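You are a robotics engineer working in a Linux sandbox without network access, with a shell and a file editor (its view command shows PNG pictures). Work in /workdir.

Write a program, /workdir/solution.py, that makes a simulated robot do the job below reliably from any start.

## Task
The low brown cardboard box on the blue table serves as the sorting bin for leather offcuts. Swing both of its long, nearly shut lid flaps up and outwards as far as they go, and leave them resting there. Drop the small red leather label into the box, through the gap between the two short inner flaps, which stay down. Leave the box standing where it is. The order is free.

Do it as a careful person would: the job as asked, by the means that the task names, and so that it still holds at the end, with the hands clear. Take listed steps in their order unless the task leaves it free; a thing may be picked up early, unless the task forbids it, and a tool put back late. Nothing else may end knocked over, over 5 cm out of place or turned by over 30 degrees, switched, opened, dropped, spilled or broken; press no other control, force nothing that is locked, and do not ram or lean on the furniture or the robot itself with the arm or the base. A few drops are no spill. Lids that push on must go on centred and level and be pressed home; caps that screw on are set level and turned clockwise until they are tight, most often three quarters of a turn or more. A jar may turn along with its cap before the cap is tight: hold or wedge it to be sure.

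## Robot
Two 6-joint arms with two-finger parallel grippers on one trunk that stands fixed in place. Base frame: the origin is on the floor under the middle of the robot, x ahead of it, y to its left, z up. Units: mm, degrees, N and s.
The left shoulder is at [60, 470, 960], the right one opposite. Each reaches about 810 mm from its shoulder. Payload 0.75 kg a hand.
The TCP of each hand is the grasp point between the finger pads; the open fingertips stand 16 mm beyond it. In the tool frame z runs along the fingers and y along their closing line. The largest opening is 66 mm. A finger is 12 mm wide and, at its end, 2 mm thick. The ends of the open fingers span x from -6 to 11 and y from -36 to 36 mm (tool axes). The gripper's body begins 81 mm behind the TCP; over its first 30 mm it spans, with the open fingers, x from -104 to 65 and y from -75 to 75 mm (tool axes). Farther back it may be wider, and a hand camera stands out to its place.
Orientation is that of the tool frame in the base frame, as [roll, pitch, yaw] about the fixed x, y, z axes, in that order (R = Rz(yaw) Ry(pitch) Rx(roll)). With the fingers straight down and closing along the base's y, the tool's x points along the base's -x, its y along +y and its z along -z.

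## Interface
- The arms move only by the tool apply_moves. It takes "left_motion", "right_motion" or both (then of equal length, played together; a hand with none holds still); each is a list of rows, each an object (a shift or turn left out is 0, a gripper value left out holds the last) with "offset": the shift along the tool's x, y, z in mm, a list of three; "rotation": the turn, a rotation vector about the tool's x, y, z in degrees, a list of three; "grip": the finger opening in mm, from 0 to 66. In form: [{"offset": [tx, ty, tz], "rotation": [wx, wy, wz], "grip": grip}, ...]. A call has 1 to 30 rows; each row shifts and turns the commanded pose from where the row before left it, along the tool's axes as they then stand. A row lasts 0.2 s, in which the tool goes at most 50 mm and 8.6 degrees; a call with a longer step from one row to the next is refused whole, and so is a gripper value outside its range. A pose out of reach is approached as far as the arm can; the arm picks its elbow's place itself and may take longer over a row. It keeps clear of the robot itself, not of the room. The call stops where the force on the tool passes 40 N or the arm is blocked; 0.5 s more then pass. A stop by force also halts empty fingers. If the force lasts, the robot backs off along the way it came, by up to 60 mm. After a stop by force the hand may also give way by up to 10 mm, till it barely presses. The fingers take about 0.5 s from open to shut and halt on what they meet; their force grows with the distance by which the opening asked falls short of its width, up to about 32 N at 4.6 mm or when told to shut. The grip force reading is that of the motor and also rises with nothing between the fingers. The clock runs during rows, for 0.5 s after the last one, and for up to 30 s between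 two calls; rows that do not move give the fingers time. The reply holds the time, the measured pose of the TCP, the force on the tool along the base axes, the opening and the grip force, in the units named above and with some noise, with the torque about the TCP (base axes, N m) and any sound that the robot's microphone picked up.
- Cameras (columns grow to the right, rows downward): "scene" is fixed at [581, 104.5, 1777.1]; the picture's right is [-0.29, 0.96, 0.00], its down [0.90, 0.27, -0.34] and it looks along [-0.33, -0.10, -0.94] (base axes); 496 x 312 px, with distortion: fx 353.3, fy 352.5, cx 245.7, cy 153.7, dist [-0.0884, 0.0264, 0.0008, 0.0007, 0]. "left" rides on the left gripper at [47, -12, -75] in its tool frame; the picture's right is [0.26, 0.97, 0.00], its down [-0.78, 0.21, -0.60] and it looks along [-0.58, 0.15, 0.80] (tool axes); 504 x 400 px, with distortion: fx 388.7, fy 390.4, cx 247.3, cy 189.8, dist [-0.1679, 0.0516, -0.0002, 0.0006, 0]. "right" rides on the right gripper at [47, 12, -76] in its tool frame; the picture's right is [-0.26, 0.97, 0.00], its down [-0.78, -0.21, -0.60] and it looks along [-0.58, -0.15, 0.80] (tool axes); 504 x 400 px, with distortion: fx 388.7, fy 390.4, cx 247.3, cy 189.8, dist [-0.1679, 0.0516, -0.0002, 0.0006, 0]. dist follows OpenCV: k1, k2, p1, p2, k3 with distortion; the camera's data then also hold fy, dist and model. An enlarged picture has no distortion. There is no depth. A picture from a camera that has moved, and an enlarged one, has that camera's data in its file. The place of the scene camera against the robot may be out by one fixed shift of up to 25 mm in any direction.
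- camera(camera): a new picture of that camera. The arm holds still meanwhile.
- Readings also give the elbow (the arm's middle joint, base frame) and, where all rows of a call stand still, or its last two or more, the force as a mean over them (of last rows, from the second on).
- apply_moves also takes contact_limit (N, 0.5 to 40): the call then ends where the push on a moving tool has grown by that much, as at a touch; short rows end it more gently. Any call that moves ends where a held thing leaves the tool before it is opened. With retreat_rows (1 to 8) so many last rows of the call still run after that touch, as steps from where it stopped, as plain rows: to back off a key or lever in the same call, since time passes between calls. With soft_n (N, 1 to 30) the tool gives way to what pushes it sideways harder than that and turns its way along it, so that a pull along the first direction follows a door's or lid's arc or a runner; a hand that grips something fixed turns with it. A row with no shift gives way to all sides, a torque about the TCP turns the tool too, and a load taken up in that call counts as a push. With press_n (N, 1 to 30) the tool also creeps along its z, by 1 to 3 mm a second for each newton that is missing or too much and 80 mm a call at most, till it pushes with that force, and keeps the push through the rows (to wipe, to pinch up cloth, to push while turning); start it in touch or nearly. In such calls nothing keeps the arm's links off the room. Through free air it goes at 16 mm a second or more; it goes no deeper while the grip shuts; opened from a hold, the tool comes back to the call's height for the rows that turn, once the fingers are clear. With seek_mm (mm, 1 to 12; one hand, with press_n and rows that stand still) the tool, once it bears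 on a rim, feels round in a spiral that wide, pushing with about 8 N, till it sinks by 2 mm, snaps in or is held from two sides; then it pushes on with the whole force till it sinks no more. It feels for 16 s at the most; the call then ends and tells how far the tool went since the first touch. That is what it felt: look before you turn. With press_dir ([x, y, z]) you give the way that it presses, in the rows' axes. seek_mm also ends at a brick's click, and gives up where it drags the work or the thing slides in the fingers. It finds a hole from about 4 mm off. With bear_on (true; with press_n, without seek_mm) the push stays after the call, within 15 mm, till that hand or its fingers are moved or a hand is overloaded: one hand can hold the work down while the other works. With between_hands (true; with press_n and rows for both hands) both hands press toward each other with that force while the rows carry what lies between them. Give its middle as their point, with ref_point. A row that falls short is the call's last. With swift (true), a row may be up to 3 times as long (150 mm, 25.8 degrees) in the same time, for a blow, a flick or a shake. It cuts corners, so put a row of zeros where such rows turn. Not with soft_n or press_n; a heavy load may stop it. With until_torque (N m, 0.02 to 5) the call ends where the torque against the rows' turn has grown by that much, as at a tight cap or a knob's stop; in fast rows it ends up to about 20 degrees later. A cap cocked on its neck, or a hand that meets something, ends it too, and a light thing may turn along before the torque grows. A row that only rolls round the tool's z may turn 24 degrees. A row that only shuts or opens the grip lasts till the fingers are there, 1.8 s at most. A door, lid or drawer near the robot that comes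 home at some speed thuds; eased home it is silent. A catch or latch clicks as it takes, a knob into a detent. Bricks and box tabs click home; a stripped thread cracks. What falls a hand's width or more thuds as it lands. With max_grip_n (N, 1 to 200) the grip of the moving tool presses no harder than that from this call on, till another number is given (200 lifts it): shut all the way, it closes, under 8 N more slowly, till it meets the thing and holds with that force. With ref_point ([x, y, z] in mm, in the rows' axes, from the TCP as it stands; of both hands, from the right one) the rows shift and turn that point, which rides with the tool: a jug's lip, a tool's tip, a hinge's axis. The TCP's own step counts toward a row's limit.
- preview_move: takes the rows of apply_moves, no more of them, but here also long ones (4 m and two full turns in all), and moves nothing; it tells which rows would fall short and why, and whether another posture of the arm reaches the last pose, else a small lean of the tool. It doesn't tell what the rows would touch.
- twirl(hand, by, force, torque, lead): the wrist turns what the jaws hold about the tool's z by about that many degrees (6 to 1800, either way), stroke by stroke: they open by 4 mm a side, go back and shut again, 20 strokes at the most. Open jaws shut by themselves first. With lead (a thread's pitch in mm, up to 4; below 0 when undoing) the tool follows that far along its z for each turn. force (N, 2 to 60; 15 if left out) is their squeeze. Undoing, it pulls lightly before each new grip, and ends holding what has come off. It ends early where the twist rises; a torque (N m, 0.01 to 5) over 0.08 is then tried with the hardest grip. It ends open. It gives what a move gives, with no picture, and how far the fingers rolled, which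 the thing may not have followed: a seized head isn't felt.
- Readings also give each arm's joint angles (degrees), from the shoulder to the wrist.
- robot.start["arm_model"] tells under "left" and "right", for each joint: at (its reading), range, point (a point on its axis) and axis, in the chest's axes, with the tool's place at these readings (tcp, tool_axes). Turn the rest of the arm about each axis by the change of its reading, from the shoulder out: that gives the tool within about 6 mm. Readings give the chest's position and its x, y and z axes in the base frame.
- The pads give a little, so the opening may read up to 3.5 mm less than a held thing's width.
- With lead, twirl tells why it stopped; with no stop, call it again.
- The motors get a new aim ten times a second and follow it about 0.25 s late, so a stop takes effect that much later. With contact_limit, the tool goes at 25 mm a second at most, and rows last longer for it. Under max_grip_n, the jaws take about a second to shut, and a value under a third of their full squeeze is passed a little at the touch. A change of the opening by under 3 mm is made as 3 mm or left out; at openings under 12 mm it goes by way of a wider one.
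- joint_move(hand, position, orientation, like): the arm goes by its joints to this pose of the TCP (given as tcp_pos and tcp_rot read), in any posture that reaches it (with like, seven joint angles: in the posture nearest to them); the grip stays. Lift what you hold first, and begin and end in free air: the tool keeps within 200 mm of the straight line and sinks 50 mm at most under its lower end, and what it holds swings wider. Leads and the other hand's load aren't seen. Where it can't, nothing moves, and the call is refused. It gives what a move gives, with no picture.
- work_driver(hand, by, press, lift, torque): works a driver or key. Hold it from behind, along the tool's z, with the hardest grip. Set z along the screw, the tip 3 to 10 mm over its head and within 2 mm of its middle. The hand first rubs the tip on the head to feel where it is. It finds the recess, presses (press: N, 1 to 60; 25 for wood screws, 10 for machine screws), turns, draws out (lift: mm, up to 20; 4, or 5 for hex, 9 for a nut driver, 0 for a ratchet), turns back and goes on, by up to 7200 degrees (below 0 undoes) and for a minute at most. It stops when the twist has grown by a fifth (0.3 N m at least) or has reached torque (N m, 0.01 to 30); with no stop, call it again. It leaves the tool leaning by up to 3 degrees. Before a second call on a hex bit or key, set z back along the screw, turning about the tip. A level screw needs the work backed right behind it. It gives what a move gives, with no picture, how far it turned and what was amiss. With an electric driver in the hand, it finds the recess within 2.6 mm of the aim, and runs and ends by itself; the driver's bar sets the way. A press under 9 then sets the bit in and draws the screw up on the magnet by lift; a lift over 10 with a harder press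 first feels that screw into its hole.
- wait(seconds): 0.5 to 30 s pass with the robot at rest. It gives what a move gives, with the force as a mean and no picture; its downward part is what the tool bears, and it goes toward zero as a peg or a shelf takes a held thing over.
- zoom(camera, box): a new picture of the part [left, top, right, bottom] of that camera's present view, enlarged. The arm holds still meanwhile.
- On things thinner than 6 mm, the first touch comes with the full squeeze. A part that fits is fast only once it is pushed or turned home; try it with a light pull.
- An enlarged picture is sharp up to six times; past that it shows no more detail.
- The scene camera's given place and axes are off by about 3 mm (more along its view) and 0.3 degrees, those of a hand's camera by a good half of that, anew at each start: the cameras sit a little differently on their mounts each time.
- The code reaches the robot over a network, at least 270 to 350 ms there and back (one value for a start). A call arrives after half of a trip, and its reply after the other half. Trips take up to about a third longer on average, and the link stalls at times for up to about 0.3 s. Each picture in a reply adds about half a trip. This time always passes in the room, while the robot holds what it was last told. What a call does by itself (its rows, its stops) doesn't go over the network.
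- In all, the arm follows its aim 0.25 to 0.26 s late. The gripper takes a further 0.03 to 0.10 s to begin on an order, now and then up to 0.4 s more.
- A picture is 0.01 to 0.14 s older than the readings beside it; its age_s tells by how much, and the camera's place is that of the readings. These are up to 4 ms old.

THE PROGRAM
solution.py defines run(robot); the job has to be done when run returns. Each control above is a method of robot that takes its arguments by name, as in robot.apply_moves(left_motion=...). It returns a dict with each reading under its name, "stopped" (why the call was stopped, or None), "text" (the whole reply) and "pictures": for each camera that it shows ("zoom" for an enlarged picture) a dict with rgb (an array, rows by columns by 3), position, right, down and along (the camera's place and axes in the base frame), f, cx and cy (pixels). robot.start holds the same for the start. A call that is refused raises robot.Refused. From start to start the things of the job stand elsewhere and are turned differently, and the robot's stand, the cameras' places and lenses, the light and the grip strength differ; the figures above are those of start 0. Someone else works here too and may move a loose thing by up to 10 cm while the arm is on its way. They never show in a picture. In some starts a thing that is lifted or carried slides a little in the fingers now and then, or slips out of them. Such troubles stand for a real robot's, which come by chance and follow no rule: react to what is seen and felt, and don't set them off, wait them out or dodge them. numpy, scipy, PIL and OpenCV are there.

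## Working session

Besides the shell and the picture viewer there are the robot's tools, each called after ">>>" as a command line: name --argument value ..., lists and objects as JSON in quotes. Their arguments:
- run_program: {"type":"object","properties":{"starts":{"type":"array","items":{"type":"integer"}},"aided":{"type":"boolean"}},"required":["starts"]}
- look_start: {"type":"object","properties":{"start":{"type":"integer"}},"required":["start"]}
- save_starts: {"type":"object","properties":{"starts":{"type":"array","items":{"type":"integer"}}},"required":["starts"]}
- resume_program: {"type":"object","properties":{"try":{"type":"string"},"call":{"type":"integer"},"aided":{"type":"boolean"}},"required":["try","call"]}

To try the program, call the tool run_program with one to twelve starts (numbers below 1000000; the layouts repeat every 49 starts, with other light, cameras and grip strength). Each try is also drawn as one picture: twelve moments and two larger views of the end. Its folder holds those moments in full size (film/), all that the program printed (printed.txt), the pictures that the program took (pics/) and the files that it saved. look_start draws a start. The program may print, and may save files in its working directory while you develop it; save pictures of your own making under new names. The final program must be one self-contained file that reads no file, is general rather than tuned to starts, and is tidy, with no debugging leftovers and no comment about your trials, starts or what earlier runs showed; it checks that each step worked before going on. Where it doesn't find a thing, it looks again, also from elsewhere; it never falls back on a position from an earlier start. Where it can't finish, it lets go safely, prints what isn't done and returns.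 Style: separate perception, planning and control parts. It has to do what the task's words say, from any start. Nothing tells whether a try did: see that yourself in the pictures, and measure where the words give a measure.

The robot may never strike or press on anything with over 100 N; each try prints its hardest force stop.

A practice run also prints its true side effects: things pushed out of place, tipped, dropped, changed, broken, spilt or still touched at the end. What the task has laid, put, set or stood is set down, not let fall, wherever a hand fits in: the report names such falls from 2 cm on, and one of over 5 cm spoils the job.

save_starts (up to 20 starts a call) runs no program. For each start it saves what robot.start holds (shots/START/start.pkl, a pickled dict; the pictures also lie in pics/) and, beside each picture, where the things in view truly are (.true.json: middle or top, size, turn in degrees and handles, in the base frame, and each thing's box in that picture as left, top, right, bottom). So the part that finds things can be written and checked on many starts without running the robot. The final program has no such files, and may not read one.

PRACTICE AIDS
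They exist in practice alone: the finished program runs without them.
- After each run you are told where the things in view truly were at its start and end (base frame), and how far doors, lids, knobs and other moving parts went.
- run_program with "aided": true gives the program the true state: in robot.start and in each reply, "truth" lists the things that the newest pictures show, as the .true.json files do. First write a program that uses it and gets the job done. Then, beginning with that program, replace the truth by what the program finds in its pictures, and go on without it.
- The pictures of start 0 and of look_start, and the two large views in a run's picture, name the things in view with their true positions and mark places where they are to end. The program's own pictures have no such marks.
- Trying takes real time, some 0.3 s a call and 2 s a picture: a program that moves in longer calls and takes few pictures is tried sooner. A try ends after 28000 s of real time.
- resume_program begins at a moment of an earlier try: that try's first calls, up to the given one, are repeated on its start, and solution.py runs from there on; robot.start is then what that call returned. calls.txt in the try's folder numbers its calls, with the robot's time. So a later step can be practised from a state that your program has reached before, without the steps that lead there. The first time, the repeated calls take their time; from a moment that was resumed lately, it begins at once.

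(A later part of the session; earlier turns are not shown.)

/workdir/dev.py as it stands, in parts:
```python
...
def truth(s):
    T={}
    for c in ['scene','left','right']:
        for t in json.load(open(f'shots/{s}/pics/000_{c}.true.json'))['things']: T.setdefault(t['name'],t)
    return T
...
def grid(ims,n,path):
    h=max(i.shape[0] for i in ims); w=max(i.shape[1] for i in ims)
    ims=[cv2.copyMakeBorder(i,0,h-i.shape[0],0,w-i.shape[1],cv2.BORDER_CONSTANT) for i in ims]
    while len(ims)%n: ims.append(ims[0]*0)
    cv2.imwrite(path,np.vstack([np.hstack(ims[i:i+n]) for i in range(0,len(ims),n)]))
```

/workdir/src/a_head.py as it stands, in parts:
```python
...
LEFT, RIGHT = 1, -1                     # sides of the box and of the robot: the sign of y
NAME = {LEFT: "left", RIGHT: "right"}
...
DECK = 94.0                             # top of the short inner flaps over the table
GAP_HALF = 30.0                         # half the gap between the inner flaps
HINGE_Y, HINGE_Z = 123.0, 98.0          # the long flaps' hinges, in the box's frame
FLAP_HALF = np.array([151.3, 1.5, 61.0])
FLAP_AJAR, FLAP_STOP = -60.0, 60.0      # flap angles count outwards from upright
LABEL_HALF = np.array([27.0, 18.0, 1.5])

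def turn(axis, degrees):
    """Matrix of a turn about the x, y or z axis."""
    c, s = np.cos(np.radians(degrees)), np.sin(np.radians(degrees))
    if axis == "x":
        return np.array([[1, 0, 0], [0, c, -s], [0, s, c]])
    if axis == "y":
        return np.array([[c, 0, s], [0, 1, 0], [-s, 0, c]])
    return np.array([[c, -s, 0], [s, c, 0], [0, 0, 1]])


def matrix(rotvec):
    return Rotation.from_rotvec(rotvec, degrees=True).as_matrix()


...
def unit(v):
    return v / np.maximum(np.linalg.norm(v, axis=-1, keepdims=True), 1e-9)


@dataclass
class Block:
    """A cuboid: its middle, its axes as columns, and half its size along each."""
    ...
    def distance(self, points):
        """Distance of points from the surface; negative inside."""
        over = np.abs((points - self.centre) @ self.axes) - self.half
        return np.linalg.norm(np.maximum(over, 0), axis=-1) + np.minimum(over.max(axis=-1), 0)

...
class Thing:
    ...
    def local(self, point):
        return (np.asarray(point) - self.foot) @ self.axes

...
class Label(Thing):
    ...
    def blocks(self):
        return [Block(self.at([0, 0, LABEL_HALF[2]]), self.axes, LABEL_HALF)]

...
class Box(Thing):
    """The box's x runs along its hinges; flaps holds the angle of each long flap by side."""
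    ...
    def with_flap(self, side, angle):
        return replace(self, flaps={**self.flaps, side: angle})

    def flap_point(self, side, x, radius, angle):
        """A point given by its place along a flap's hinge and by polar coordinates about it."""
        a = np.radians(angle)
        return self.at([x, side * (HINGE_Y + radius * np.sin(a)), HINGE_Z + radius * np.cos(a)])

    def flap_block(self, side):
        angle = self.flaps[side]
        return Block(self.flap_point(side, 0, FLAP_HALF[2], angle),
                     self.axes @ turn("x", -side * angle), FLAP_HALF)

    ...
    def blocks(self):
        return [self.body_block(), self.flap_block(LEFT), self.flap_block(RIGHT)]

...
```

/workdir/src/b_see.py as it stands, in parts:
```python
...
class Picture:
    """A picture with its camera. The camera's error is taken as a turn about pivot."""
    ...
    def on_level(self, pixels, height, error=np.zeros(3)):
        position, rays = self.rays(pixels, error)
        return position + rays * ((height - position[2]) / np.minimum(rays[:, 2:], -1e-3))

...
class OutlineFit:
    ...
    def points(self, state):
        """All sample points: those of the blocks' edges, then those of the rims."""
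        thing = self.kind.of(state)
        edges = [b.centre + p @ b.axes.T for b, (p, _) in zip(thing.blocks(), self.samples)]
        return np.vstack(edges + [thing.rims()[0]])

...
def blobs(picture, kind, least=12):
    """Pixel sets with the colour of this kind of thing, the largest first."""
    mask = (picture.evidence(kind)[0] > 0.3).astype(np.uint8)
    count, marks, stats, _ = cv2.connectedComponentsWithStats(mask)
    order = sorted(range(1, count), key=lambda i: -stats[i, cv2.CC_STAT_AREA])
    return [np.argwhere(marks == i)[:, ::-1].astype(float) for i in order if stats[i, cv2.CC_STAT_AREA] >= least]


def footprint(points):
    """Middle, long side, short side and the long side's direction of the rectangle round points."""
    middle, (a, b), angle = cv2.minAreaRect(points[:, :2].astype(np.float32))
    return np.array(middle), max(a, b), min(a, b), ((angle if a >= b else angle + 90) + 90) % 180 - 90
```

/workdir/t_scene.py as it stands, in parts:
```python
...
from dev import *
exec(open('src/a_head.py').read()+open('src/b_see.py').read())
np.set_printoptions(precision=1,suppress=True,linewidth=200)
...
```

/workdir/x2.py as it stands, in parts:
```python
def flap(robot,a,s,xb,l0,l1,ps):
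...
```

```bash
cd /workdir; python - <<'EOF'
s=open('src/a_head.py').read()
old=s[s.index('def turn(axis'):s.index('def matrix(')]
new='''def turn(axis, degrees):
    """Matrices of turns about the x, y or z axis."""
    k = "xyz".index(axis)
    i, j, a = (k + 1) % 3, (k + 2) % 3, np.radians(degrees)
    rot = np.zeros(np.shape(a) + (3, 3))
    rot[..., k, k], rot[..., i, i], rot[..., j, j] = 1, np.cos(a), np.cos(a)
    rot[..., j, i], rot[..., i, j] = np.sin(a), -np.sin(a)
    return rot


'''
s=s.replace(old,new)
old=s[s.index('    def flap_point('):s.index('    def flap_block(')]
new='''    def flap_point(self, side, x, radius, angle):
        """Points given by their place along a flap's hinge and by polar coordinates about it."""
        a = np.radians(angle)
        return self.at(vector(x, side * (HINGE_Y + radius * np.sin(a)), HINGE_Z + radius * np.cos(a)))

'''
s=s.replace(old,new)
s=s.replace('''@dataclass
class Block:''','''def vector(*parts):
    return np.stack(np.broadcast_arrays(*parts), axis=-1).astype(float)


@dataclass
class Pose:
    """A place of the tool with its axes as columns, or an array of such."""
    position: np.ndarray
    axes: np.ndarray

    @classmethod
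    def putting(cls, tool_point, target, axes):
        """The pose with these axes that puts a point of the tool at the target."""
        return cls(target - axes @ tool_point, axes)

    def __getitem__(self, index):
        return Pose(self.position[index], self.axes[index])

    def at(self, local):
        return self.position + self.axes @ np.asarray(local, float)

    def moved(self, shift):
        return Pose(self.position + shift, self.axes)

    def advanced(self, local):
        return Pose(self.at(local), self.axes)


@dataclass
class Block:''')
open('src/a_head.py','w').write(s)
EOF
cat > src/c_plan.py <<'EOF'
# ============================================================================
# Planning
# ============================================================================

DOWN = np.diag([-1.0, 1.0, -1.0])       # fingers down, closing along y
TIP = 16.0                              # the fingertips stand so far beyond the TCP
TIP_HALF = 5.5                          # half the width of a fingertip
OPEN = 66.0
HOOK_RADIUS = 97.0                      # the finger that swings a flap keeps so far from its hinge


class Kinematics:
    """An arm with a turntable, two parallel joints and a ball wrist, elbow up."""

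    def __init__(self, side, model, chest):
        points, self.side = np.array(model["point"]), side
        upper, heading = points[3] - points[1], np.cross(model["axis"][1], [0, 0, 1])
        self.shoulder = np.array(chest) + points[1]
        self.upper, self.fore, self.hand = np.linalg.norm([upper, points[5] - points[3], model["tcp"] - points[5]], axis=1)
        self.crook = np.degrees(np.arctan2(upper @ heading, upper[2])) - model["at"][1]
        self.low, self.high = np.array(model["range"])[[0, 1, 3, 4, 5, 6]].T
        self.low[[2, 4]] = self.crook + 14, 8       # clear of the stretched elbow and wrist

    def forward(self, joints):
        """The tool's poses and the elbow's places."""
        q1, q2, q3, q4, q5, q6 = np.moveaxis(joints, -1, 0)
        elbow = self.shoulder + self.upper * (turn("z", q1) @ turn("y", q2 + self.crook))[..., 2]
        forearm = turn("z", q1) @ turn("y", q2 + q3)
        axes = forearm @ turn("z", q4) @ turn("y", q5) @ turn("z", q6)
        return Pose(elbow + self.fore * forearm[..., 2] + self.hand * axes[..., 2], axes), elbow

    def inverse(self, pose):
        """Joint angles for poses; the elbow comes out stretched where they are out of reach."""
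        x, y, z = np.moveaxis(pose.at([0, 0, -self.hand]) - self.shoulder, -1, 0)
        cosine = (x * x + y * y + z * z - self.upper ** 2 - self.fore ** 2) / (2 * self.upper * self.fore)
        bend = np.arccos(np.clip(cosine, -1, 1))
        lead = np.arctan2(self.fore * np.sin(bend), self.upper + self.fore * np.cos(bend))
        q1 = np.degrees(np.arctan2(y, x))
        q2, q3 = np.degrees(np.arctan2(np.hypot(x, y), z) - lead) - self.crook, np.degrees(bend) + self.crook
        m = turn("y", -q2 - q3) @ turn("z", -q1) @ pose.axes
        wrist = (np.arctan2(m[..., 1, 2], m[..., 0, 2]), np.arccos(np.clip(m[..., 2, 2], -1, 1)),
                 np.arctan2(m[..., 2, 1], -m[..., 2, 0]))
        return vector(q1, q2, q3, *np.degrees(wrist))

    def margin(self, joints):
        """Degrees that the joint nearest to its limit has left."""
        return np.minimum(joints - self.low, self.high - joints).min(axis=-1)

    def body_spheres(self):
        """Spheres (x, y, z, radius in the tool's axes) round the rail, cameras and wrist."""
        rail = [(x, y, -96, 15) for x in (-20, 20) for y in (-60, -30, 0, 30, 60)]
        cameras = [(52, -12 * self.side, -81, 14), (45, -12 * self.side, -105, 16), (-82, 10, -105, 24),
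                   (-82, -10, -105, 24), (-55, 0, -125, 25)]
        return np.array(rail + cameras + [(0, 0, z, 36) for z in (-130, -165, -200)], float)

    def line_of_sight(self):
        """The direction, in the tool's axes, in which the hand camera sees the fingertips."""
        return unit(np.array([-47.0, 12.0 * self.side, 76.0 + TIP]))


def finger_spheres(gap, fingers=(1, -1), start=0):
    """Spheres along the edges of the fingers, from start mm behind their tips on."""
    return np.array([(edge * (TIP_HALF + 0.19 * d), finger * (gap / 2 + 1 + 0.27 * d), TIP - d, 1 + 0.13 * d)
                     for d in (1, 10, 20, 32, 45, 60, 78) if d >= start for finger in fingers for edge in (1, -1)])


def clearance(pose, spheres, blocks, floor=-np.inf):
    """Least distance of the tool's spheres from the blocks and from the level floor."""
    centres = pose.position[..., None, :] + spheres[:, :3] @ np.swapaxes(pose.axes, -1, -2)
    distances = np.min([centres[..., 2] - floor] + [b.distance(centres) for b in blocks], axis=0)
    return (distances - spheres[:, 3]).min(axis=-1)


def short(value, wanted):
    return np.maximum(wanted - value, 0)


def combinations(*choices):
    return np.array(list(itertools.product(*choices)), float).T


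def plan_transit(kin, start, goal, box):
    """Joint waypoints from start to goal, over the box and whatever stands on the table."""
    spheres = np.vstack([kin.body_spheres(), finger_spheres(OPEN)])
    share = np.linspace(0, 1, 16)[:, None]

    def room(path):
        joints = np.vstack([a + share * (b - a) for a, b in zip(path, path[1:])])
        return clearance(kin.forward(joints)[0], spheres, box.blocks()).min()

    wanted = min(room([start, start]) - 3, room([goal, goal]) - 3, 45)
    paths = []
    for first, last in sorted(itertools.product((0, 6, 12, 20, 30), repeat=2), key=sum):
        high = [start - [0, first, 0, 0, 0, 0], goal - [0, last, 0, 0, 0, 0]]
        tips = kin.forward(high[0] + share * (high[1] - high[0]))[0].at([0, 0, TIP])
        low = tips[:, 2].min() < box.foot[2] + 180 and np.linalg.norm(tips[0] - tips[-1]) > 150
        paths.append([start, *high, goal])
        if not low and room(paths[-1]) >= wanted:
            return np.array(paths[-1])
    return np.array(max(paths, key=room))


@dataclass
class Swing:
    """A way to swing a flap: the open hand straddles its edge, and one finger pushes from the inside.
    The hand leans towards the flap's side and pitches forwards; both change along the swing."""
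    side: int
    place: float            # along the hinge
    first_lean: float
    first_pitch: float
    last_lean: float
    last_pitch: float

    def pose(self, box, tip, angle):
        share = np.clip((angle - FLAP_AJAR) / (FLAP_STOP - FLAP_AJAR), 0, 1)
        lean = self.first_lean + share * (self.last_lean - self.first_lean)
        pitch = self.first_pitch + share * (self.last_pitch - self.first_pitch)
        axes = box.axes @ turn("x", self.side * lean) @ turn("y", -pitch) @ DOWN
        return Pose.putting(np.array([TIP_HALF / 2, -self.side * OPEN / 2, TIP]), tip, axes)

    def on_arc(self, box, angle, radius=HOOK_RADIUS):
        return self.pose(box, box.flap_point(self.side, self.place, radius, angle), angle)

    def entering(self, box, depth):
        """The pose with the fingertip this far past the flap's edge, on its way in."""
        angle = box.flaps[self.side]
        edge, other = (box.flap_point(s, self.place, 2 * FLAP_HALF[2], box.flaps[s]) for s in (self.side, -self.side))
        inwards = box.axes @ turn("x", -self.side * angle) @ [0, -self.side, 0]
        slit = np.linalg.norm(other - edge, axis=-1, keepdims=True)
        beside = np.where(slit < 45, (other - edge) / 2, 15 * unit(inwards - [0, self.side * 0.8, 0] @ box.axes.T))
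        slant = np.minimum(self.first_lean + 13, -angle - 5)
        way = box.axes @ turn("x", self.side * slant) @ [0, 0, -1.0]
        return self.pose(box, edge + beside + depth * way, angle)

    def watching(self, box, kin, distance):
        """The pose from which the hand camera overlooks the box before the finger goes in."""
        return self.entering(box, -45).advanced(-distance * kin.line_of_sight())

    def leaving(self, box):
        """The pose in which the hand is clear of the open flap."""
        return self.on_arc(box, FLAP_STOP - 25).advanced([0, 0, -40]).moved([0, 0, 25])


def plan_swing(kin, box, side):
    """The cost of the best way for this arm to swing a flap, and that way."""
    options = combinations((-40, -65, -90, -115), (10, 20, 30, 40), (0, 10, 20, 30, 40),
                           (-30, -10, 10, 25, 40, 52, 64), (0, 15, 30, 45))
    swing, start = Swing(side, *options), box.flaps[side]
    angles = np.linspace(min(start, FLAP_STOP - 20), FLAP_STOP + 4, 8)
    steps = [(swing.watching(box, kin, 120), start), (swing.entering(box, -45), start), (swing.entering(box, 25), start)]
    steps += [(swing.on_arc(box, a), a) for a in angles] + [(swing.leaving(box), FLAP_STOP)]
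    spheres = np.vstack([kin.body_spheres(), finger_spheres(OPEN, (side,))])
    joints = np.array([kin.inverse(pose) for pose, _ in steps])
    margin = kin.margin(joints).min(axis=0)
    room = np.min([clearance(pose, spheres, box.with_flap(side, a).blocks()) for pose, a in steps], axis=0)
    twist = np.abs(np.diff(joints[1:-1], axis=0)).max(axis=(0, 2))
    cost = (short(margin, 20) ** 2 / 10 + short(room, 22) + np.abs(swing.first_lean - 24) / 3 + swing.first_pitch / 4
            + np.abs(swing.place + 55) / 15 + np.abs(swing.last_lean - 20) / 15 + swing.last_pitch / 15 + twist / 5)
    cost[(margin < 3) | (room < 8)] = np.inf
    best = np.argmin(cost)
    return cost[best], Swing(side, *options[:, best]), margin[best], room[best]


@dataclass
class Grasp:
    """A way to pinch the label's edges: the hand's turn against it and its lean about the closing line."""
    heading: float
    lean: float

    @property
    def width(self):
        return 2 * np.where(self.heading % 180 == 0, LABEL_HALF[1], LABEL_HALF[0])

    @property
    def opening(self):
        return np.minimum(self.width + 18, OPEN)

    def pose(self, label):
        """The pose with the lowest part of the fingertips on the ground beside the label."""
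        axes = turn("z", label.yaw + self.heading) @ turn("y", -self.lean) @ DOWN
        a = np.radians(self.lean)
        ahead = np.clip(self.lean / 25, -1, 1) * (TIP_HALF - 1.5)
        middle = label.foot + vector(0, 0, TIP_HALF * np.abs(np.sin(a)) - ahead * np.sin(a))
        return Pose(middle - (axes @ vector(ahead, 0, TIP)[..., None])[..., 0], axes)

    def hovering(self, label, kin, height):
        """A pose on the way down to the label, with the label in the hand camera's view."""
        pose = self.pose(label)
        return pose.advanced(-max(height - 12, 0) * kin.line_of_sight()).moved([0, 0, min(height, 12)])

    def held(self, label):
        """The label as a block in the tool's frame."""
        pose, block = self.pose(label), label.blocks()[0]
        return Block((block.centre - pose.position) @ pose.axes, pose.axes.T @ block.axes, block.half)


def plan_grasp(kin, box, label):
    """The cost of the best grasp on the label, and that grasp."""
    options = combinations((0, 90, 180, 270), np.arange(-40, 41, 5))
    grasp = Grasp(*options)
    poses = [grasp.hovering(label, kin, h) for h in (0, 12, 45, 80, 120)]
    margin = np.min([kin.margin(kin.inverse(p)) for p in poses], axis=0)
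    fingers = finger_spheres(OPEN, start=20)
    room = np.min([np.minimum(clearance(p, kin.body_spheres(), box.blocks(), label.foot[2]),
                              clearance(p, fingers, box.blocks()) + 8) for p in poses], axis=0)
    cost = short(margin, 20) ** 2 / 10 + short(room, 25) ** 2 / 5 + np.abs(grasp.lean) + (grasp.width > 40) * 12
    cost[(margin < 3) | (room < 6)] = np.inf
    best = np.argmin(cost)
    return cost[best], Grasp(*options[:, best]), margin[best], room[best]


@dataclass
class Release:
    """Where to let go: the tool's axes and the held label's middle, in the box's frame."""
    axes: np.ndarray
    spot: np.ndarray
    held: Block

    def pose(self, box):
        return Pose.putting(self.held.centre, box.at(self.spot), box.axes @ self.axes)

    def hovering(self, box, height):
        return self.pose(box).advanced([0, 0, -height / 2]).moved([0, 0, height / 2])


def plan_release(kin, box, held, gap):
    """The cost of the best pose from which the held label falls through the gap, and that pose."""
    lean, pitch, roll = combinations(np.arange(-20, 71, 10), np.arange(-10, 61, 10), np.arange(0, 360, 10))
    axes = turn("x", lean) @ turn("y", -pitch) @ DOWN @ turn("z", roll)
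    spare = GAP_HALF - np.abs(axes @ held.axes)[:, 0] @ held.half
    axes, spare = axes[spare > 7], spare[spare > 7]
    index, y, height = combinations(range(len(axes)), np.arange(-80, 81, 20), (10, 16, 24, 34, 46, 60))
    axes, spare = axes[index.astype(int)], spare[index.astype(int)]
    release = Release(axes, vector(0, y, DECK + height), held)
    margin = np.min([kin.margin(kin.inverse(release.hovering(box, h))) for h in (0, 60)], axis=0)
    keep = margin > 3
    if not keep.any():
        return np.inf, None, 0, 0
    release, margin, spare = Release(axes[keep], release.spot[keep], held), margin[keep], spare[keep]
    pose, (_, y, z) = release.pose(box), release.spot.T
    room = np.minimum(clearance(pose, kin.body_spheres(), box.blocks()),
                      np.minimum(clearance(pose, finger_spheres(gap + 12), box.blocks()[1:]),
                                 clearance(pose, finger_spheres(gap + 12), box.blocks()[:1]) + 14))
    for side in (LEFT, RIGHT):
        if box.flaps[side] < 0:
            room = np.minimum(room, side * (box.local(box.flap_point(side, 0, 2 * FLAP_HALF[2], box.flaps[side]))[1] - y) - 25)
    view = np.degrees(np.arccos(-(pose.axes @ kin.line_of_sight())[:, 2]))
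    cost = (short(margin, 20) ** 2 / 10 + short(room, 22) ** 2 / 5 + (z - DECK) / 2 + 2 * short(spare, 13)
            + np.abs(y) / 20 + np.maximum(view - 30, 0) / 4)
    cost[room < 8] = np.inf
    best = np.argmin(cost)
    return cost[best], Release(release.axes[best], release.spot[best], held), margin[best], room[best], spare[best], view[best]


EOF
cat > t_plan.py <<'EOF'
import time
from dev import *
exec(open('src/a_head.py').read()+open('src/b_see.py').read()+open('src/c_plan.py').read())
np.set_printoptions(precision=0,suppress=True,linewidth=200)
def tbox(T):
    b=T['cardboard box']; return Box(np.array([*b['centre'][:2],820.]),b['yaw'],{LEFT:T['cardboard box back flap']['now'],RIGHT:T['cardboard box front flap']['now']})
def tlab(T):
    l=T['red leather label']; return Label(np.array([*l['centre'][:2],820.]),l['yaw'])
st=start(1); K={s:Kinematics(s,st['arm_model'][NAME[s]],st['chest position']) for s in (LEFT,RIGHT)}
if __name__=='__main__':
  print(vars(K[1]))
  for n in range(49):
    T=truth(n); b=tbox(T); l=tlab(T); t=time.time()
    out=f'{n:2d} {b.foot[:2]} w{-b.local(l.foot)[1]-124:4.0f}'
    b1=b.with_flap(LEFT,60); b2=b1.with_flap(RIGHT,60)
    for s,bb in ((LEFT,b),(RIGHT,b1)):
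        out+=' | '+NAME[s][0].upper()
        for a in (LEFT,RIGHT):
            c,sw,m,r=plan_swing(K[a],bb,s); out+=f' {c:3.0f}'
    for bb in (b1,b2):
        c,g,m,r=plan_grasp(K[RIGHT],bb,l); out+=f' | g {c:3.0f} h{g.heading:3.0f} l{g.lean:3.0f} r{r:3.0f}'
        if bb is b1: g1=g
    for bb in (b1,b2):
        R=plan_release(K[RIGHT],bb,g1.held(l),g1.width)
        out+=f' | d {R[0]:3.0f}'+(f' y{R[1].spot[1]:3.0f} h{R[1].spot[2]-DECK:2.0f} m{R[2]:2.0f} r{R[3]:2.0f} s{R[4]:2.0f} v{R[5]:2.0f}' if R[1] else '')
    print(out,'%.1f'%(time.time()-t))
EOF
python t_plan.py
```

```text
{'side': 1, 'shoulder': array([ 60., 470., 960.]), 'upper': np.float64(305.86274699609953), 'fore': np.float64(299.97454892040423), 'hand': np.float64(199.80843325545595), 'crook': np.float64(11.22461114700416), 'low': array([-175., -104.,   25., -175.,    8., -175.]), 'high': array([175.,  70., 178., 175., 126., 175.])}
 0 [456.   3.] w  73 | L  18 inf | R   9 inf | g  22 h270 l -5 r 25 | g inf h  0 l-40 r-29 | d  43 y 80 h46 m19 r21 s15 v94 | d   7 y-20 h10 m25 r20 s14 v15 2.5
 1 [470.  17.] w 186 | L  28  17 | R  12  36 | g   0 h  0 l  0 r 83 | g  27 h270 l-15 r 31 | d  24 y 60 h34 m17 r18 s13 v11 | d   9 y-20 h10 m23 r20 s12 v 7 2.4
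 2 [470.  26.] w  76 | L  24  27 | R  11  44 | g  10 h180 l-10 r 25 | g inf h  0 l-40 r-68 | d  30 y 60 h34 m14 r17 s15 v35 | d   8 y-20 h10 m19 r21 s12 v 7 2.3
 3 [ 520. -135.] w  58 | L inf   7 | R inf  15 | g  32 h 90 l 20 r 25 | g inf h  0 l-40 r-53 | d  11 y 60 h16 m30 r22 s13 v17 | d   5 y  0 h10 m18 r22 s14 v18 2.5
 4 [ 469. -162.] w  50 | L inf   6 | R inf  15 | g  37 h 90 l-25 r 26 | g inf h  0 l-40 r-35 | d  13 y 60 h16 m37 r21 s12 v13 | d   5 y  0 h10 m30 r23 s13 v28 2.5
 5 [500.  45.] w 144 | L  28 inf | R  13  41 | g   0 h  0 l  0 r 71 | g  32 h  0 l-30 r 22 | d  43 y 80 h24 m11 r18 s12 v83 | d  12 y  0 h16 m24 r18 s13 v11 2.2
 6 [512. -45.] w 142 | L  29  18 | R  22  54 | g   0 h  0 l  0 r 70 | g  32 h  0 l-30 r 22 | d  24 y 60 h34 m20 r18 s13 v11 | d   8 y  0 h10 m28 r20 s12 v 7 2.5
 7 [484.  76.] w 217 | L  18 inf | R   7 inf | g   0 h  0 l  0 r 83 | g   5 h180 l -5 r 31 | d  62 y 40 h60 m16 r15 s10 v76 | d  13 y-20 h16 m26 r18 s13 v11 2.0
 8 [557. 100.] w 223 | L  18 inf | R  11 inf | g   0 h  0 l  0 r 83 | g   2 h180 l  0 r 22 | d inf y-80 h10 m13 r-88 s15 v87 | d  26 y-60 h34 m18 r20 s11 v35 1.5
 9 [520. -19.] w  53 | L inf  16 | R inf  31 | g  32 h270 l-20 r 24 | g inf h  0 l-40 r-35 | d  31 y 60 h34 m16 r20 s12 v53 | d   6 y  0 h10 m23 r21 s13 v15 2.3
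10 [468.   1.] w 162 | L  28  15 | R  15  33 | g   0 h  0 l  0 r 60 | g  20 h180 l-20 r 26 | d  21 y 60 h34 m17 r21 s14 v22 | d   8 y  0 h10 m23 r20 s12 v 7 2.3
11 [470.   7.] w 224 | L  28  15 | R  13  33 | g   0 h  0 l  0 r 83 | g   0 h  0 l  0 r 30 | d  24 y 60 h34 m22 r18 s13 v11 | d   8 y  0 h10 m20 r20 s12 v 7 2.4
12 [507.  31.] w  90 | L  17 inf | R  10 inf | g  14 h180 l-10 r 20 | g inf h  0 l-40 r-31 | d  45 y 40 h60 m18 r15 s11 v17 | d  13 y-20 h16 m25 r23 s11 v 4 2.2
13 [470. -95.] w 133 | L inf   7 | R inf  15 | g   0 h  0 l  0 r 38 | g  35 h180 l-35 r 26 | d  12 y 60 h10 m17 r20 s12 v10 | d   7 y  0 h10 m21 r21 s12 v18 2.5
14 [520.   9.] w  49 | L  28  35 | R  21  35 | g  35 h270 l-20 r 21 | g inf h  0 l-40 r-34 | d  40 y 80 h46 m16 r19 s19 v68 | d   7 y-20 h10 m19 r21 s13 v15 2.2
15 [ 470. -143.] w 157 | L inf   6 | R inf  14 | g   0 h  0 l  0 r 55 | g  26 h180 l-25 r 22 | d  10 y 60 h10 m32 r20 s12 v10 | d   7 y  0 h10 m22 r22 s12 v28 2.5
16 [465.  49.] w 114 | L  39  18 | R  11  22 | g   0 h180 l  0 r 52 | g  46 h180 l-40 r 20 | d  29 y 60 h46 m19 r18 s14 v20 | d  11 y-20 h16 m20 r22 s12 v 4 2.3
17 [470. -58.] w  92 | L inf   7 | R inf  18 | g   9 h  0 l  5 r 21 | g inf h  0 l-40 r-33 | d  14 y 60 h16 m19 r22 s12 v 7 | d   7 y  0 h10 m25 r21 s12 v10 2.5
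18 [ 481. -114.] w  63 | L inf   6 | R inf  16 | g  15 h180 l-15 r 28 | g inf h  0 l-40 r-68 | d  10 y 60 h10 m18 r21 s12 v10 | d   7 y  0 h10 m23 r23 s12 v18 2.6
19 [463.  44.] w  67 | L  27  21 | R   9  33 | g  15 h  0 l-15 r 28 | g inf h  0 l-40 r-14 | d  31 y 60 h34 m14 r17 s14 v35 | d  12 y  0 h24 m30 r23 s13 v26 2.4
20 [ 520. -168.] w  92 | L inf   6 | R inf  11 | g   0 h  0 l  0 r 25 | g inf h  0 l-40 r -2 | d  11 y 60 h10 m18 r20 s12 v10 | d   7 y  0 h10 m21 r21 s12 v18 2.6
21 [461.  88.] w 176 | L  14 inf | R   6 inf | g   0 h  0 l  0 r 83 | g  28 h 90 l-15 r 22 | d  64 y 40 h60 m14 r15 s10 v76 | d  12 y-20 h16 m17 r22 s12 v 4 1.9
22 [470.  35.] w 176 | L  19 inf | R  10 inf | g   0 h  0 l  0 r 83 | g  15 h  0 l-15 r 27 | d  32 y 60 h46 m15 r18 s14 v20 | d  10 y  0 h16 m25 r22 s12 v 4 2.1
23 [520. -44.] w 147 | L inf  12 | R inf  19 | g   0 h180 l  0 r 71 | g  42 h 90 l-30 r 32 | d  20 y 60 h34 m22 r21 s14 v22 | d   9 y-20 h10 m21 r20 s12 v 7 2.7
24 [520. -24.] w 235 | L inf  14 | R inf  25 | g   0 h  0 l  0 r 83 | g   0 h  0 l  0 r 36 | d  25 y 60 h34 m16 r18 s13 v11 | d  10 y  0 h16 m26 r22 s12 v 4 2.5
25 [518. -74.] w  99 | L inf  10 | R inf  18 | g   0 h180 l  0 r 26 | g inf h  0 l-40 r-14 | d  16 y 60 h24 m20 r22 s13 v13 | d   8 y  0 h10 m27 r20 s12 v 7 2.5
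26 [470. -44.] w  52 | L inf   9 | R inf  18 | g  26 h  0 l 25 r 23 | g inf h  0 l-40 r-61 | d  16 y 60 h24 m19 r20 s13 v27 | d   8 y  0 h10 m34 r18 s13 v 7 2.4
27 [551.  69.] w 172 | L  32 inf | R  17 inf | g   0 h  0 l  0 r 83 | g  24 h  0 l-20 r 26 | d  76 y 80 h60 m 5 r19 s17 v99 | d  14 y  0 h24 m18 r20 s15 v29 1.8
28 [470. -51.] w 182 | L inf   9 | R inf  18 | g   0 h  0 l  0 r 83 | g  15 h  0 l-15 r 25 | d  15 y 60 h24 m20 r22 s14 v27 | d   7 y  0 h10 m23 r20 s12 v10 2.6
29 [ 520. -140.] w 127 | L inf   7 | R inf  15 | g   0 h  0 l  0 r 28 | g  46 h180 l-40 r 20 | d  12 y 40 h16 m22 r20 s13 v29 | d   7 y  0 h10 m27 r20 s12 v10 2.8
30 [ 520. -105.] w  69 | L inf   7 | R inf  15 | g  27 h 90 l-15 r 29 | g inf h  0 l-40 r-35 | d  11 y 60 h16 m19 r21 s13 v13 | d   5 y  0 h10 m39 r21 s13 v15 2.6
31 [451. -52.] w 193 | L inf   7 | R inf  18 | g   0 h  0 l  0 r 83 | g  10 h  0 l-10 r 27 | d  13 y 60 h16 m24 r22 s12 v 7 | d   7 y  0 h10 m29 r20 s12 v10 2.6
32 [520. -48.] w  69 | L inf  11 | R inf  19 | g  15 h180 l-10 r 20 | g inf h  0 l-40 r-68 | d  21 y 60 h24 m22 r18 s15 v40 | d   8 y-20 h10 m21 r21 s12 v 7 2.4
33 [470. -70.] w 221 | L inf   7 | R inf  18 | g   0 h180 l  0 r 83 | g   0 h180 l  0 r 31 | d  13 y 60 h16 m24 r22 s12 v 7 | d   7 y  0 h10 m29 r20 s12 v10 2.6
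34 [451.   4.] w 215 | L  18  22 | R   9 inf | g   0 h  0 l  0 r 83 | g   0 h  0 l  0 r 31 | d  25 y 60 h34 m15 r20 s12 v 4 | d   8 y  0 h10 m32 r20 s12 v 7 2.6
35 [520. -14.] w  46 | L  47  17 | R inf  33 | g  49 h 90 l-30 r 20 | g inf h  0 l-40 r-54 | d  32 y 80 h34 m16 r18 s15 v58 | d   7 y  0 h10 m20 r22 s12 v15 2.5
36 [480.  38.] w 116 | L  26 inf | R  11  44 | g   0 h  0 l  0 r 24 | g  57 h180 l-40 r 17 | d  33 y 60 h46 m13 r18 s14 v20 | d  10 y  0 h16 m18 r22 s12 v 4 2.4
37 [ 470. -154.] w  44 | L inf   6 | R inf  12 | g  37 h 90 l 25 r 25 | g inf h  0 l-40 r-34 | d  11 y 60 h16 m37 r21 s15 v 4 | d   5 y  0 h10 m24 r23 s13 v28 2.4
38 [470.  35.] w 130 | L  19 inf | R  10 inf | g   0 h180 l  0 r 47 | g  75 h 90 l-40 r 14 | d  32 y 60 h46 m15 r18 s14 v20 | d  10 y  0 h16 m25 r22 s12 v 4 2.3
39 [478. -69.] w  54 | L inf   7 | R inf  15 | g  33 h270 l-20 r 23 | g inf h  0 l-40 r-37 | d  12 y 60 h16 m25 r21 s13 v13 | d   6 y  0 h10 m40 r21 s13 v15 2.5
40 [ 470. -133.] w 131 | L inf   6 | R inf  15 | g   0 h180 l  0 r 54 | g  47 h 90 l-35 r 30 | d  10 y 60 h10 m30 r20 s12 v10 | d   7 y  0 h10 m32 r21 s12 v18 2.7
41 [470.  11.] w 108 | L  28  17 | R  14  33 | g   0 h180 l  0 r 32 | g  99 h 90 l-40 r 10 | d  24 y 60 h34 m20 r18 s13 v11 | d   9 y  0 h10 m18 r20 s12 v 7 2.7
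42 [520. -67.] w 223 | L inf   9 | R inf  18 | g   0 h  0 l  0 r 83 | g   3 h  0 l  0 r 21 | d  16 y 60 h24 m18 r22 s13 v13 | d   8 y  0 h10 m22 r20 s12 v 7 2.5
43 [500.  64.] w 125 | L  27 inf | R  11  51 | g   0 h  0 l  0 r 48 | g  48 h 90 l-35 r 23 | d  43 y 40 h60 m18 r17 s10 v21 | d  12 y  0 h24 m26 r23 s14 v20 2.1
44 [531. -19.] w 190 | L  29 inf | R  21 inf | g   0 h  0 l  0 r 83 | g  13 h180 l-10 r 21 | d  31 y 60 h46 m15 r18 s14 v20 | d  10 y  0 h16 m24 r22 s12 v 4 2.3
45 [570.   4.] w 132 | L  40 inf | R inf  44 | g   0 h  0 l  0 r 30 | g  35 h180 l-35 r 28 | d  44 y 40 h60 m16 r17 s10 v21 | d  12 y  0 h24 m24 r23 s14 v20 2.1
46 [470. -46.] w  85 | L inf   9 | R inf  18 | g  16 h  0 l 15 r 22 | g inf h  0 l-40 r-36 | d  17 y 60 h24 m20 r19 s13 v15 | d   7 y  0 h10 m22 r20 s12 v10 2.4
47 [518. -45.] w 130 | L inf  10 | R inf  16 | g   0 h180 l  0 r 54 | g  48 h 90 l-35 r 22 | d  15 y 60 h24 m18 r22 s14 v27 | d  10 y  0 h16 m25 r22 s12 v 4 2.5
48 [570.  16.] w  58 | L  30 inf | R  37 inf | g  20 h  0 l-20 r 26 | g inf h  0 l-40 r-14 | d  62 y 40 h60 m12 r15 s13 v76 | d  12 y  0 h24 m19 r23 s13 v24 1.9
```

```bash
cd /workdir; cat > t_lab.py <<'EOF'
from t_scene import *
ims=[]
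for s in range(60):
    st=start(s); T=truth(s); pic=Picture(st['pictures']['scene']); l=T['red leather label']
    out=f'{s} '
    for px in blobs(pic,Label):
        m,a,b,yaw=footprint(pic.on_level(px,822)); col=pic.rgb[px[:,1].astype(int),px[:,0].astype(int)].mean(0)
        d=np.linalg.norm(m-l['centre'][:2])
        if m[0]>200: out+=f"| {'*' if d<40 else ''}{m.round()} {a:.0f}x{b:.0f} n{len(px)} {col.round()} "+(f"dyaw {(yaw-l['yaw']+90)%180-90:.0f}" if d<40 else '')
    print(out)
    if s in (3,4,13,37,47,35): ims.append(pic.rgb[...,::-1].astype(np.uint8))
grid(ims,3,'tmp/a.png')
EOF
python t_lab.py
```

```text
0 | *[ 436. -209.] 53x35 n224 [117.  65.  63.] dyaw -1
1 | *[ 459. -306.] 51x33 n156 [200. 117. 116.] dyaw 1| [625. 708.] 29x17 n22 [103.  73.  80.] 
2 | *[ 461. -179.] 53x34 n213 [144.  81.  79.] dyaw -0
3 | *[ 477. -338.] 53x37 n191 [151.  83.  81.] dyaw 2
4 | [224. 900.] 120x34 n280 [139.  57.  67.] | *[ 449. -342.] 53x35 n210 [123.  66.  65.] dyaw -1| [637. 716.] 43x39 n150 [102.  72.  80.] 
5 | *[ 450. -223.] 52x35 n227 [154.  85.  87.] dyaw -1| [617. 727.] 18x13 n23 [89. 61. 72.] 
6 | *[ 508. -320.] 53x34 n205 [130.  73.  71.] dyaw -1
7 | *[ 445. -258.] 50x31 n143 [158.  93. 100.] dyaw 1
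8 | *[ 516. -253.] 52x34 n195 [143.  79.  81.] dyaw -1
9 | *[ 486. -193.] 52x34 n218 [141.  80.  82.] dyaw -1| [663. 785.] 54x30 n64 [91. 64. 73.] | [1041.  361.] 80x8 n56 [148.  87. 100.] 
10 | *[ 453. -281.] 52x34 n188 [159.  90.  88.] dyaw -0| [1007.  404.] 77x9 n42 [146.  88. 100.] 
11 | *[ 473. -348.] 51x32 n152 [156.  88.  94.] dyaw -0
12 | *[ 473. -188.] 51x34 n180 [159.  90.  96.] dyaw 0| [1047.  454.] 76x7 n49 [191. 118. 140.] 
13 | *[ 445. -352.] 52x34 n203 [159.  88.  89.] dyaw -2| [614. 723.] 41x26 n75 [95. 66. 76.] 
14 | *[ 494. -154.] 48x30 n126 [104.  64.  68.] dyaw 2
15 | *[ 439. -429.] 53x34 n196 [150.  82.  83.] dyaw 2
16 | *[ 459. -191.] 53x33 n242 [160.  93.  93.] dyaw 1| [997. 363.] 52x9 n49 [166. 103. 116.] | [649. 787.] 17x12 n15 [91. 65. 73.] 
17 | *[ 453. -281.] 51x33 n235 [155.  87.  89.] dyaw -2
18 | *[ 465. -312.] 52x34 n182 [148.  85.  84.] dyaw -1| [621. 762.] 59x37 n119 [108.  77.  83.] | [997. 341.] 73x8 n49 [180. 117. 129.] 
19 | *[ 467. -150.] 53x35 n235 [128.  70.  68.] dyaw 2
20 | *[ 492. -371.] 52x32 n191 [136.  77.  78.] dyaw 1
21 | *[ 423. -217.] 50x32 n146 [189. 111. 114.] dyaw 4
22 | *[ 468. -269.] 54x35 n228 [191. 108. 108.] dyaw -0| [520.  15.] 18x11 n27 [28. 12.  5.] 
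23 | *[ 506. -330.] 50x30 n185 [157.  92.  97.] dyaw -2
24 | *[ 489. -384.] 52x33 n156 [143.  80.  82.] dyaw -0| [1057.  256.] 73x7 n41 [177. 118. 132.] | [693. 679.] 20x8 n12 [86. 60. 70.] 
25 | *[ 475. -306.] 55x36 n205 [147.  79.  75.] dyaw 0| [1041.  297.] 83x11 n94 [158.  95. 101.] | [670. 725.] 51x38 n90 [101.  69.  72.] 
26 | *[ 431. -225.] 52x35 n249 [147.  82.  82.] dyaw -1| [207. 834.] 80x34 n221 [155.  65.  73.] 
27 | *[ 513. -248.] 50x33 n219 [154.  88.  92.] dyaw 1
28 | *[ 471. -365.] 52x34 n221 [160.  89.  91.] dyaw -0| [1014.  304.] 80x8 n62 [155.  91. 105.] | [650. 731.] 22x21 n25 [106.  74.  86.] 
29 | *[ 495. -393.] 52x34 n170 [156.  88.  90.] dyaw -1
30 | [207. 839.] 155x36 n313 [147.  60.  64.] | *[ 516. -285.] 54x36 n207 [141.  77.  72.] dyaw -1| [682. 745.] 52x32 n99 [92. 62. 65.] | [1040.  320.] 53x10 n67 [167.  99. 105.] | [676. 696.] 45x8 n19 [72. 48. 52.] 
31 | *[ 440. -362.] 51x33 n247 [145.  81.  85.] dyaw 0| [1011.  262.] 73x8 n81 [169.  99. 115.] 
32 | *[ 501. -242.] 51x32 n136 [127.  72.  70.] dyaw 4| [658. 671.] 25x6 n14 [77. 54. 59.] 
33 | *[ 437. -421.] 51x32 n126 [146.  81.  83.] dyaw -1
34 | *[ 436. -334.] 54x36 n218 [122.  62.  54.] dyaw -1
35 | *[ 504. -197.] 52x34 n243 [115.  66.  64.] dyaw 0
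36 | *[ 445. -201.] 52x34 n229 [133.  74.  74.] dyaw 1| [980. 402.] 75x9 n52 [147.  88.  99.] 
37 | *[ 435. -314.] 52x35 n202 [138.  74.  68.] dyaw 0| [637. 682.] 42x38 n138 [109.  75.  78.] | [273. 867.] 38x28 n76 [157.  74.  76.] | [641. 626.] 30x6 n12 [83. 58. 62.] 
38 | *[ 463. -215.] 53x35 n250 [163.  89.  90.] dyaw -1
39 | *[ 449. -271.] 52x33 n205 [166.  96.  96.] dyaw -1
40 | *[ 468. -373.] 51x34 n111 [170.  97.  92.] dyaw 8| [634. 731.] 56x42 n110 [112.  77.  81.] 
41 | *[ 448. -226.] 53x35 n221 [144.  78.  77.] dyaw -0| [612. 788.] 25x7 n22 [108.  79.  86.] 
42 | *[ 509. -429.] 54x36 n235 [143.  77.  73.] dyaw 3
43 | *[ 483. -189.] 51x33 n253 [174. 103. 100.] dyaw -0
44 | *[ 512. -327.] 54x36 n241 [114.  60.  59.] dyaw -1
45 | [242. 926.] 188x34 n401 [112.  46.  58.] | *[ 570. -246.] 51x33 n195 [120.  67.  72.] dyaw -0
46 | *[ 437. -254.] 53x34 n199 [134.  77.  77.] dyaw -1| [1009.  358.] 69x7 n38 [169. 111. 123.] 
47 | *[ 526. -314.] 53x34 n189 [184. 102. 100.] dyaw -0| [631. 653.] 62x47 n178 [133.  94. 102.] 
48 | *[ 571. -168.] 53x34 n257 [131.  76.  76.] dyaw 1| [1112.  408.] 79x10 n69 [162.  96. 107.] 
49 | *[ 462. -195.] 54x36 n226 [141.  78.  76.] dyaw 0
50 | *[ 457. -303.] 52x35 n166 [152.  85.  85.] dyaw -1| [631. 720.] 54x28 n62 [95. 66. 73.] | [1007.  297.] 74x8 n49 [157. 100. 114.] 
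51 | *[ 447. -158.] 54x35 n226 [159.  89.  87.] dyaw 1| [624. 848.] 57x44 n139 [113.  79.  84.] | [1003.  423.] 82x11 n78 [182. 111. 121.] 
52 | [259. 837.] 121x38 n200 [149.  65.  70.] | *[ 493. -330.] 53x34 n156 [130.  72.  69.] dyaw 0| [685. 658.] 40x29 n55 [86. 59. 63.] | [1024.  239.] 18x9 n18 [153.  95. 102.] 
53 | *[ 442. -349.] 53x34 n214 [119.  66.  67.] dyaw -0
54 | *[ 463. -222.] 51x33 n230 [132.  77.  79.] dyaw -0| [995. 309.] 75x8 n41 [142.  88. 101.] 
55 | *[ 505. -314.] 51x33 n203 [150.  86.  87.] dyaw -1
56 | *[ 452. -256.] 51x33 n146 [173. 100.  94.] dyaw -2| [1008.  360.] 68x8 n30 [165. 108. 115.] 
57 | *[ 532. -251.] 50x32 n185 [138.  80.  86.] dyaw -1| [1059.  350.] 75x7 n54 [169. 107. 126.] 
58 | *[ 507. -204.] 53x35 n194 [156.  89.  89.] dyaw 0| [230. 824.] 110x36 n167 [159.  71.  80.] | [682. 766.] 58x48 n122 [115.  81.  89.] | [1060.  349.] 80x7 n76 [180. 109. 123.] 
59 | *[ 434. -291.] 52x34 n161 [124.  68.  68.] dyaw -1| [990. 401.] 76x9 n46 [121.  73.  83.] | [601. 827.] 34x21 n33 [85. 60. 67.] | [633. 827.] 23x12 n18 [80. 56. 62.] 
```

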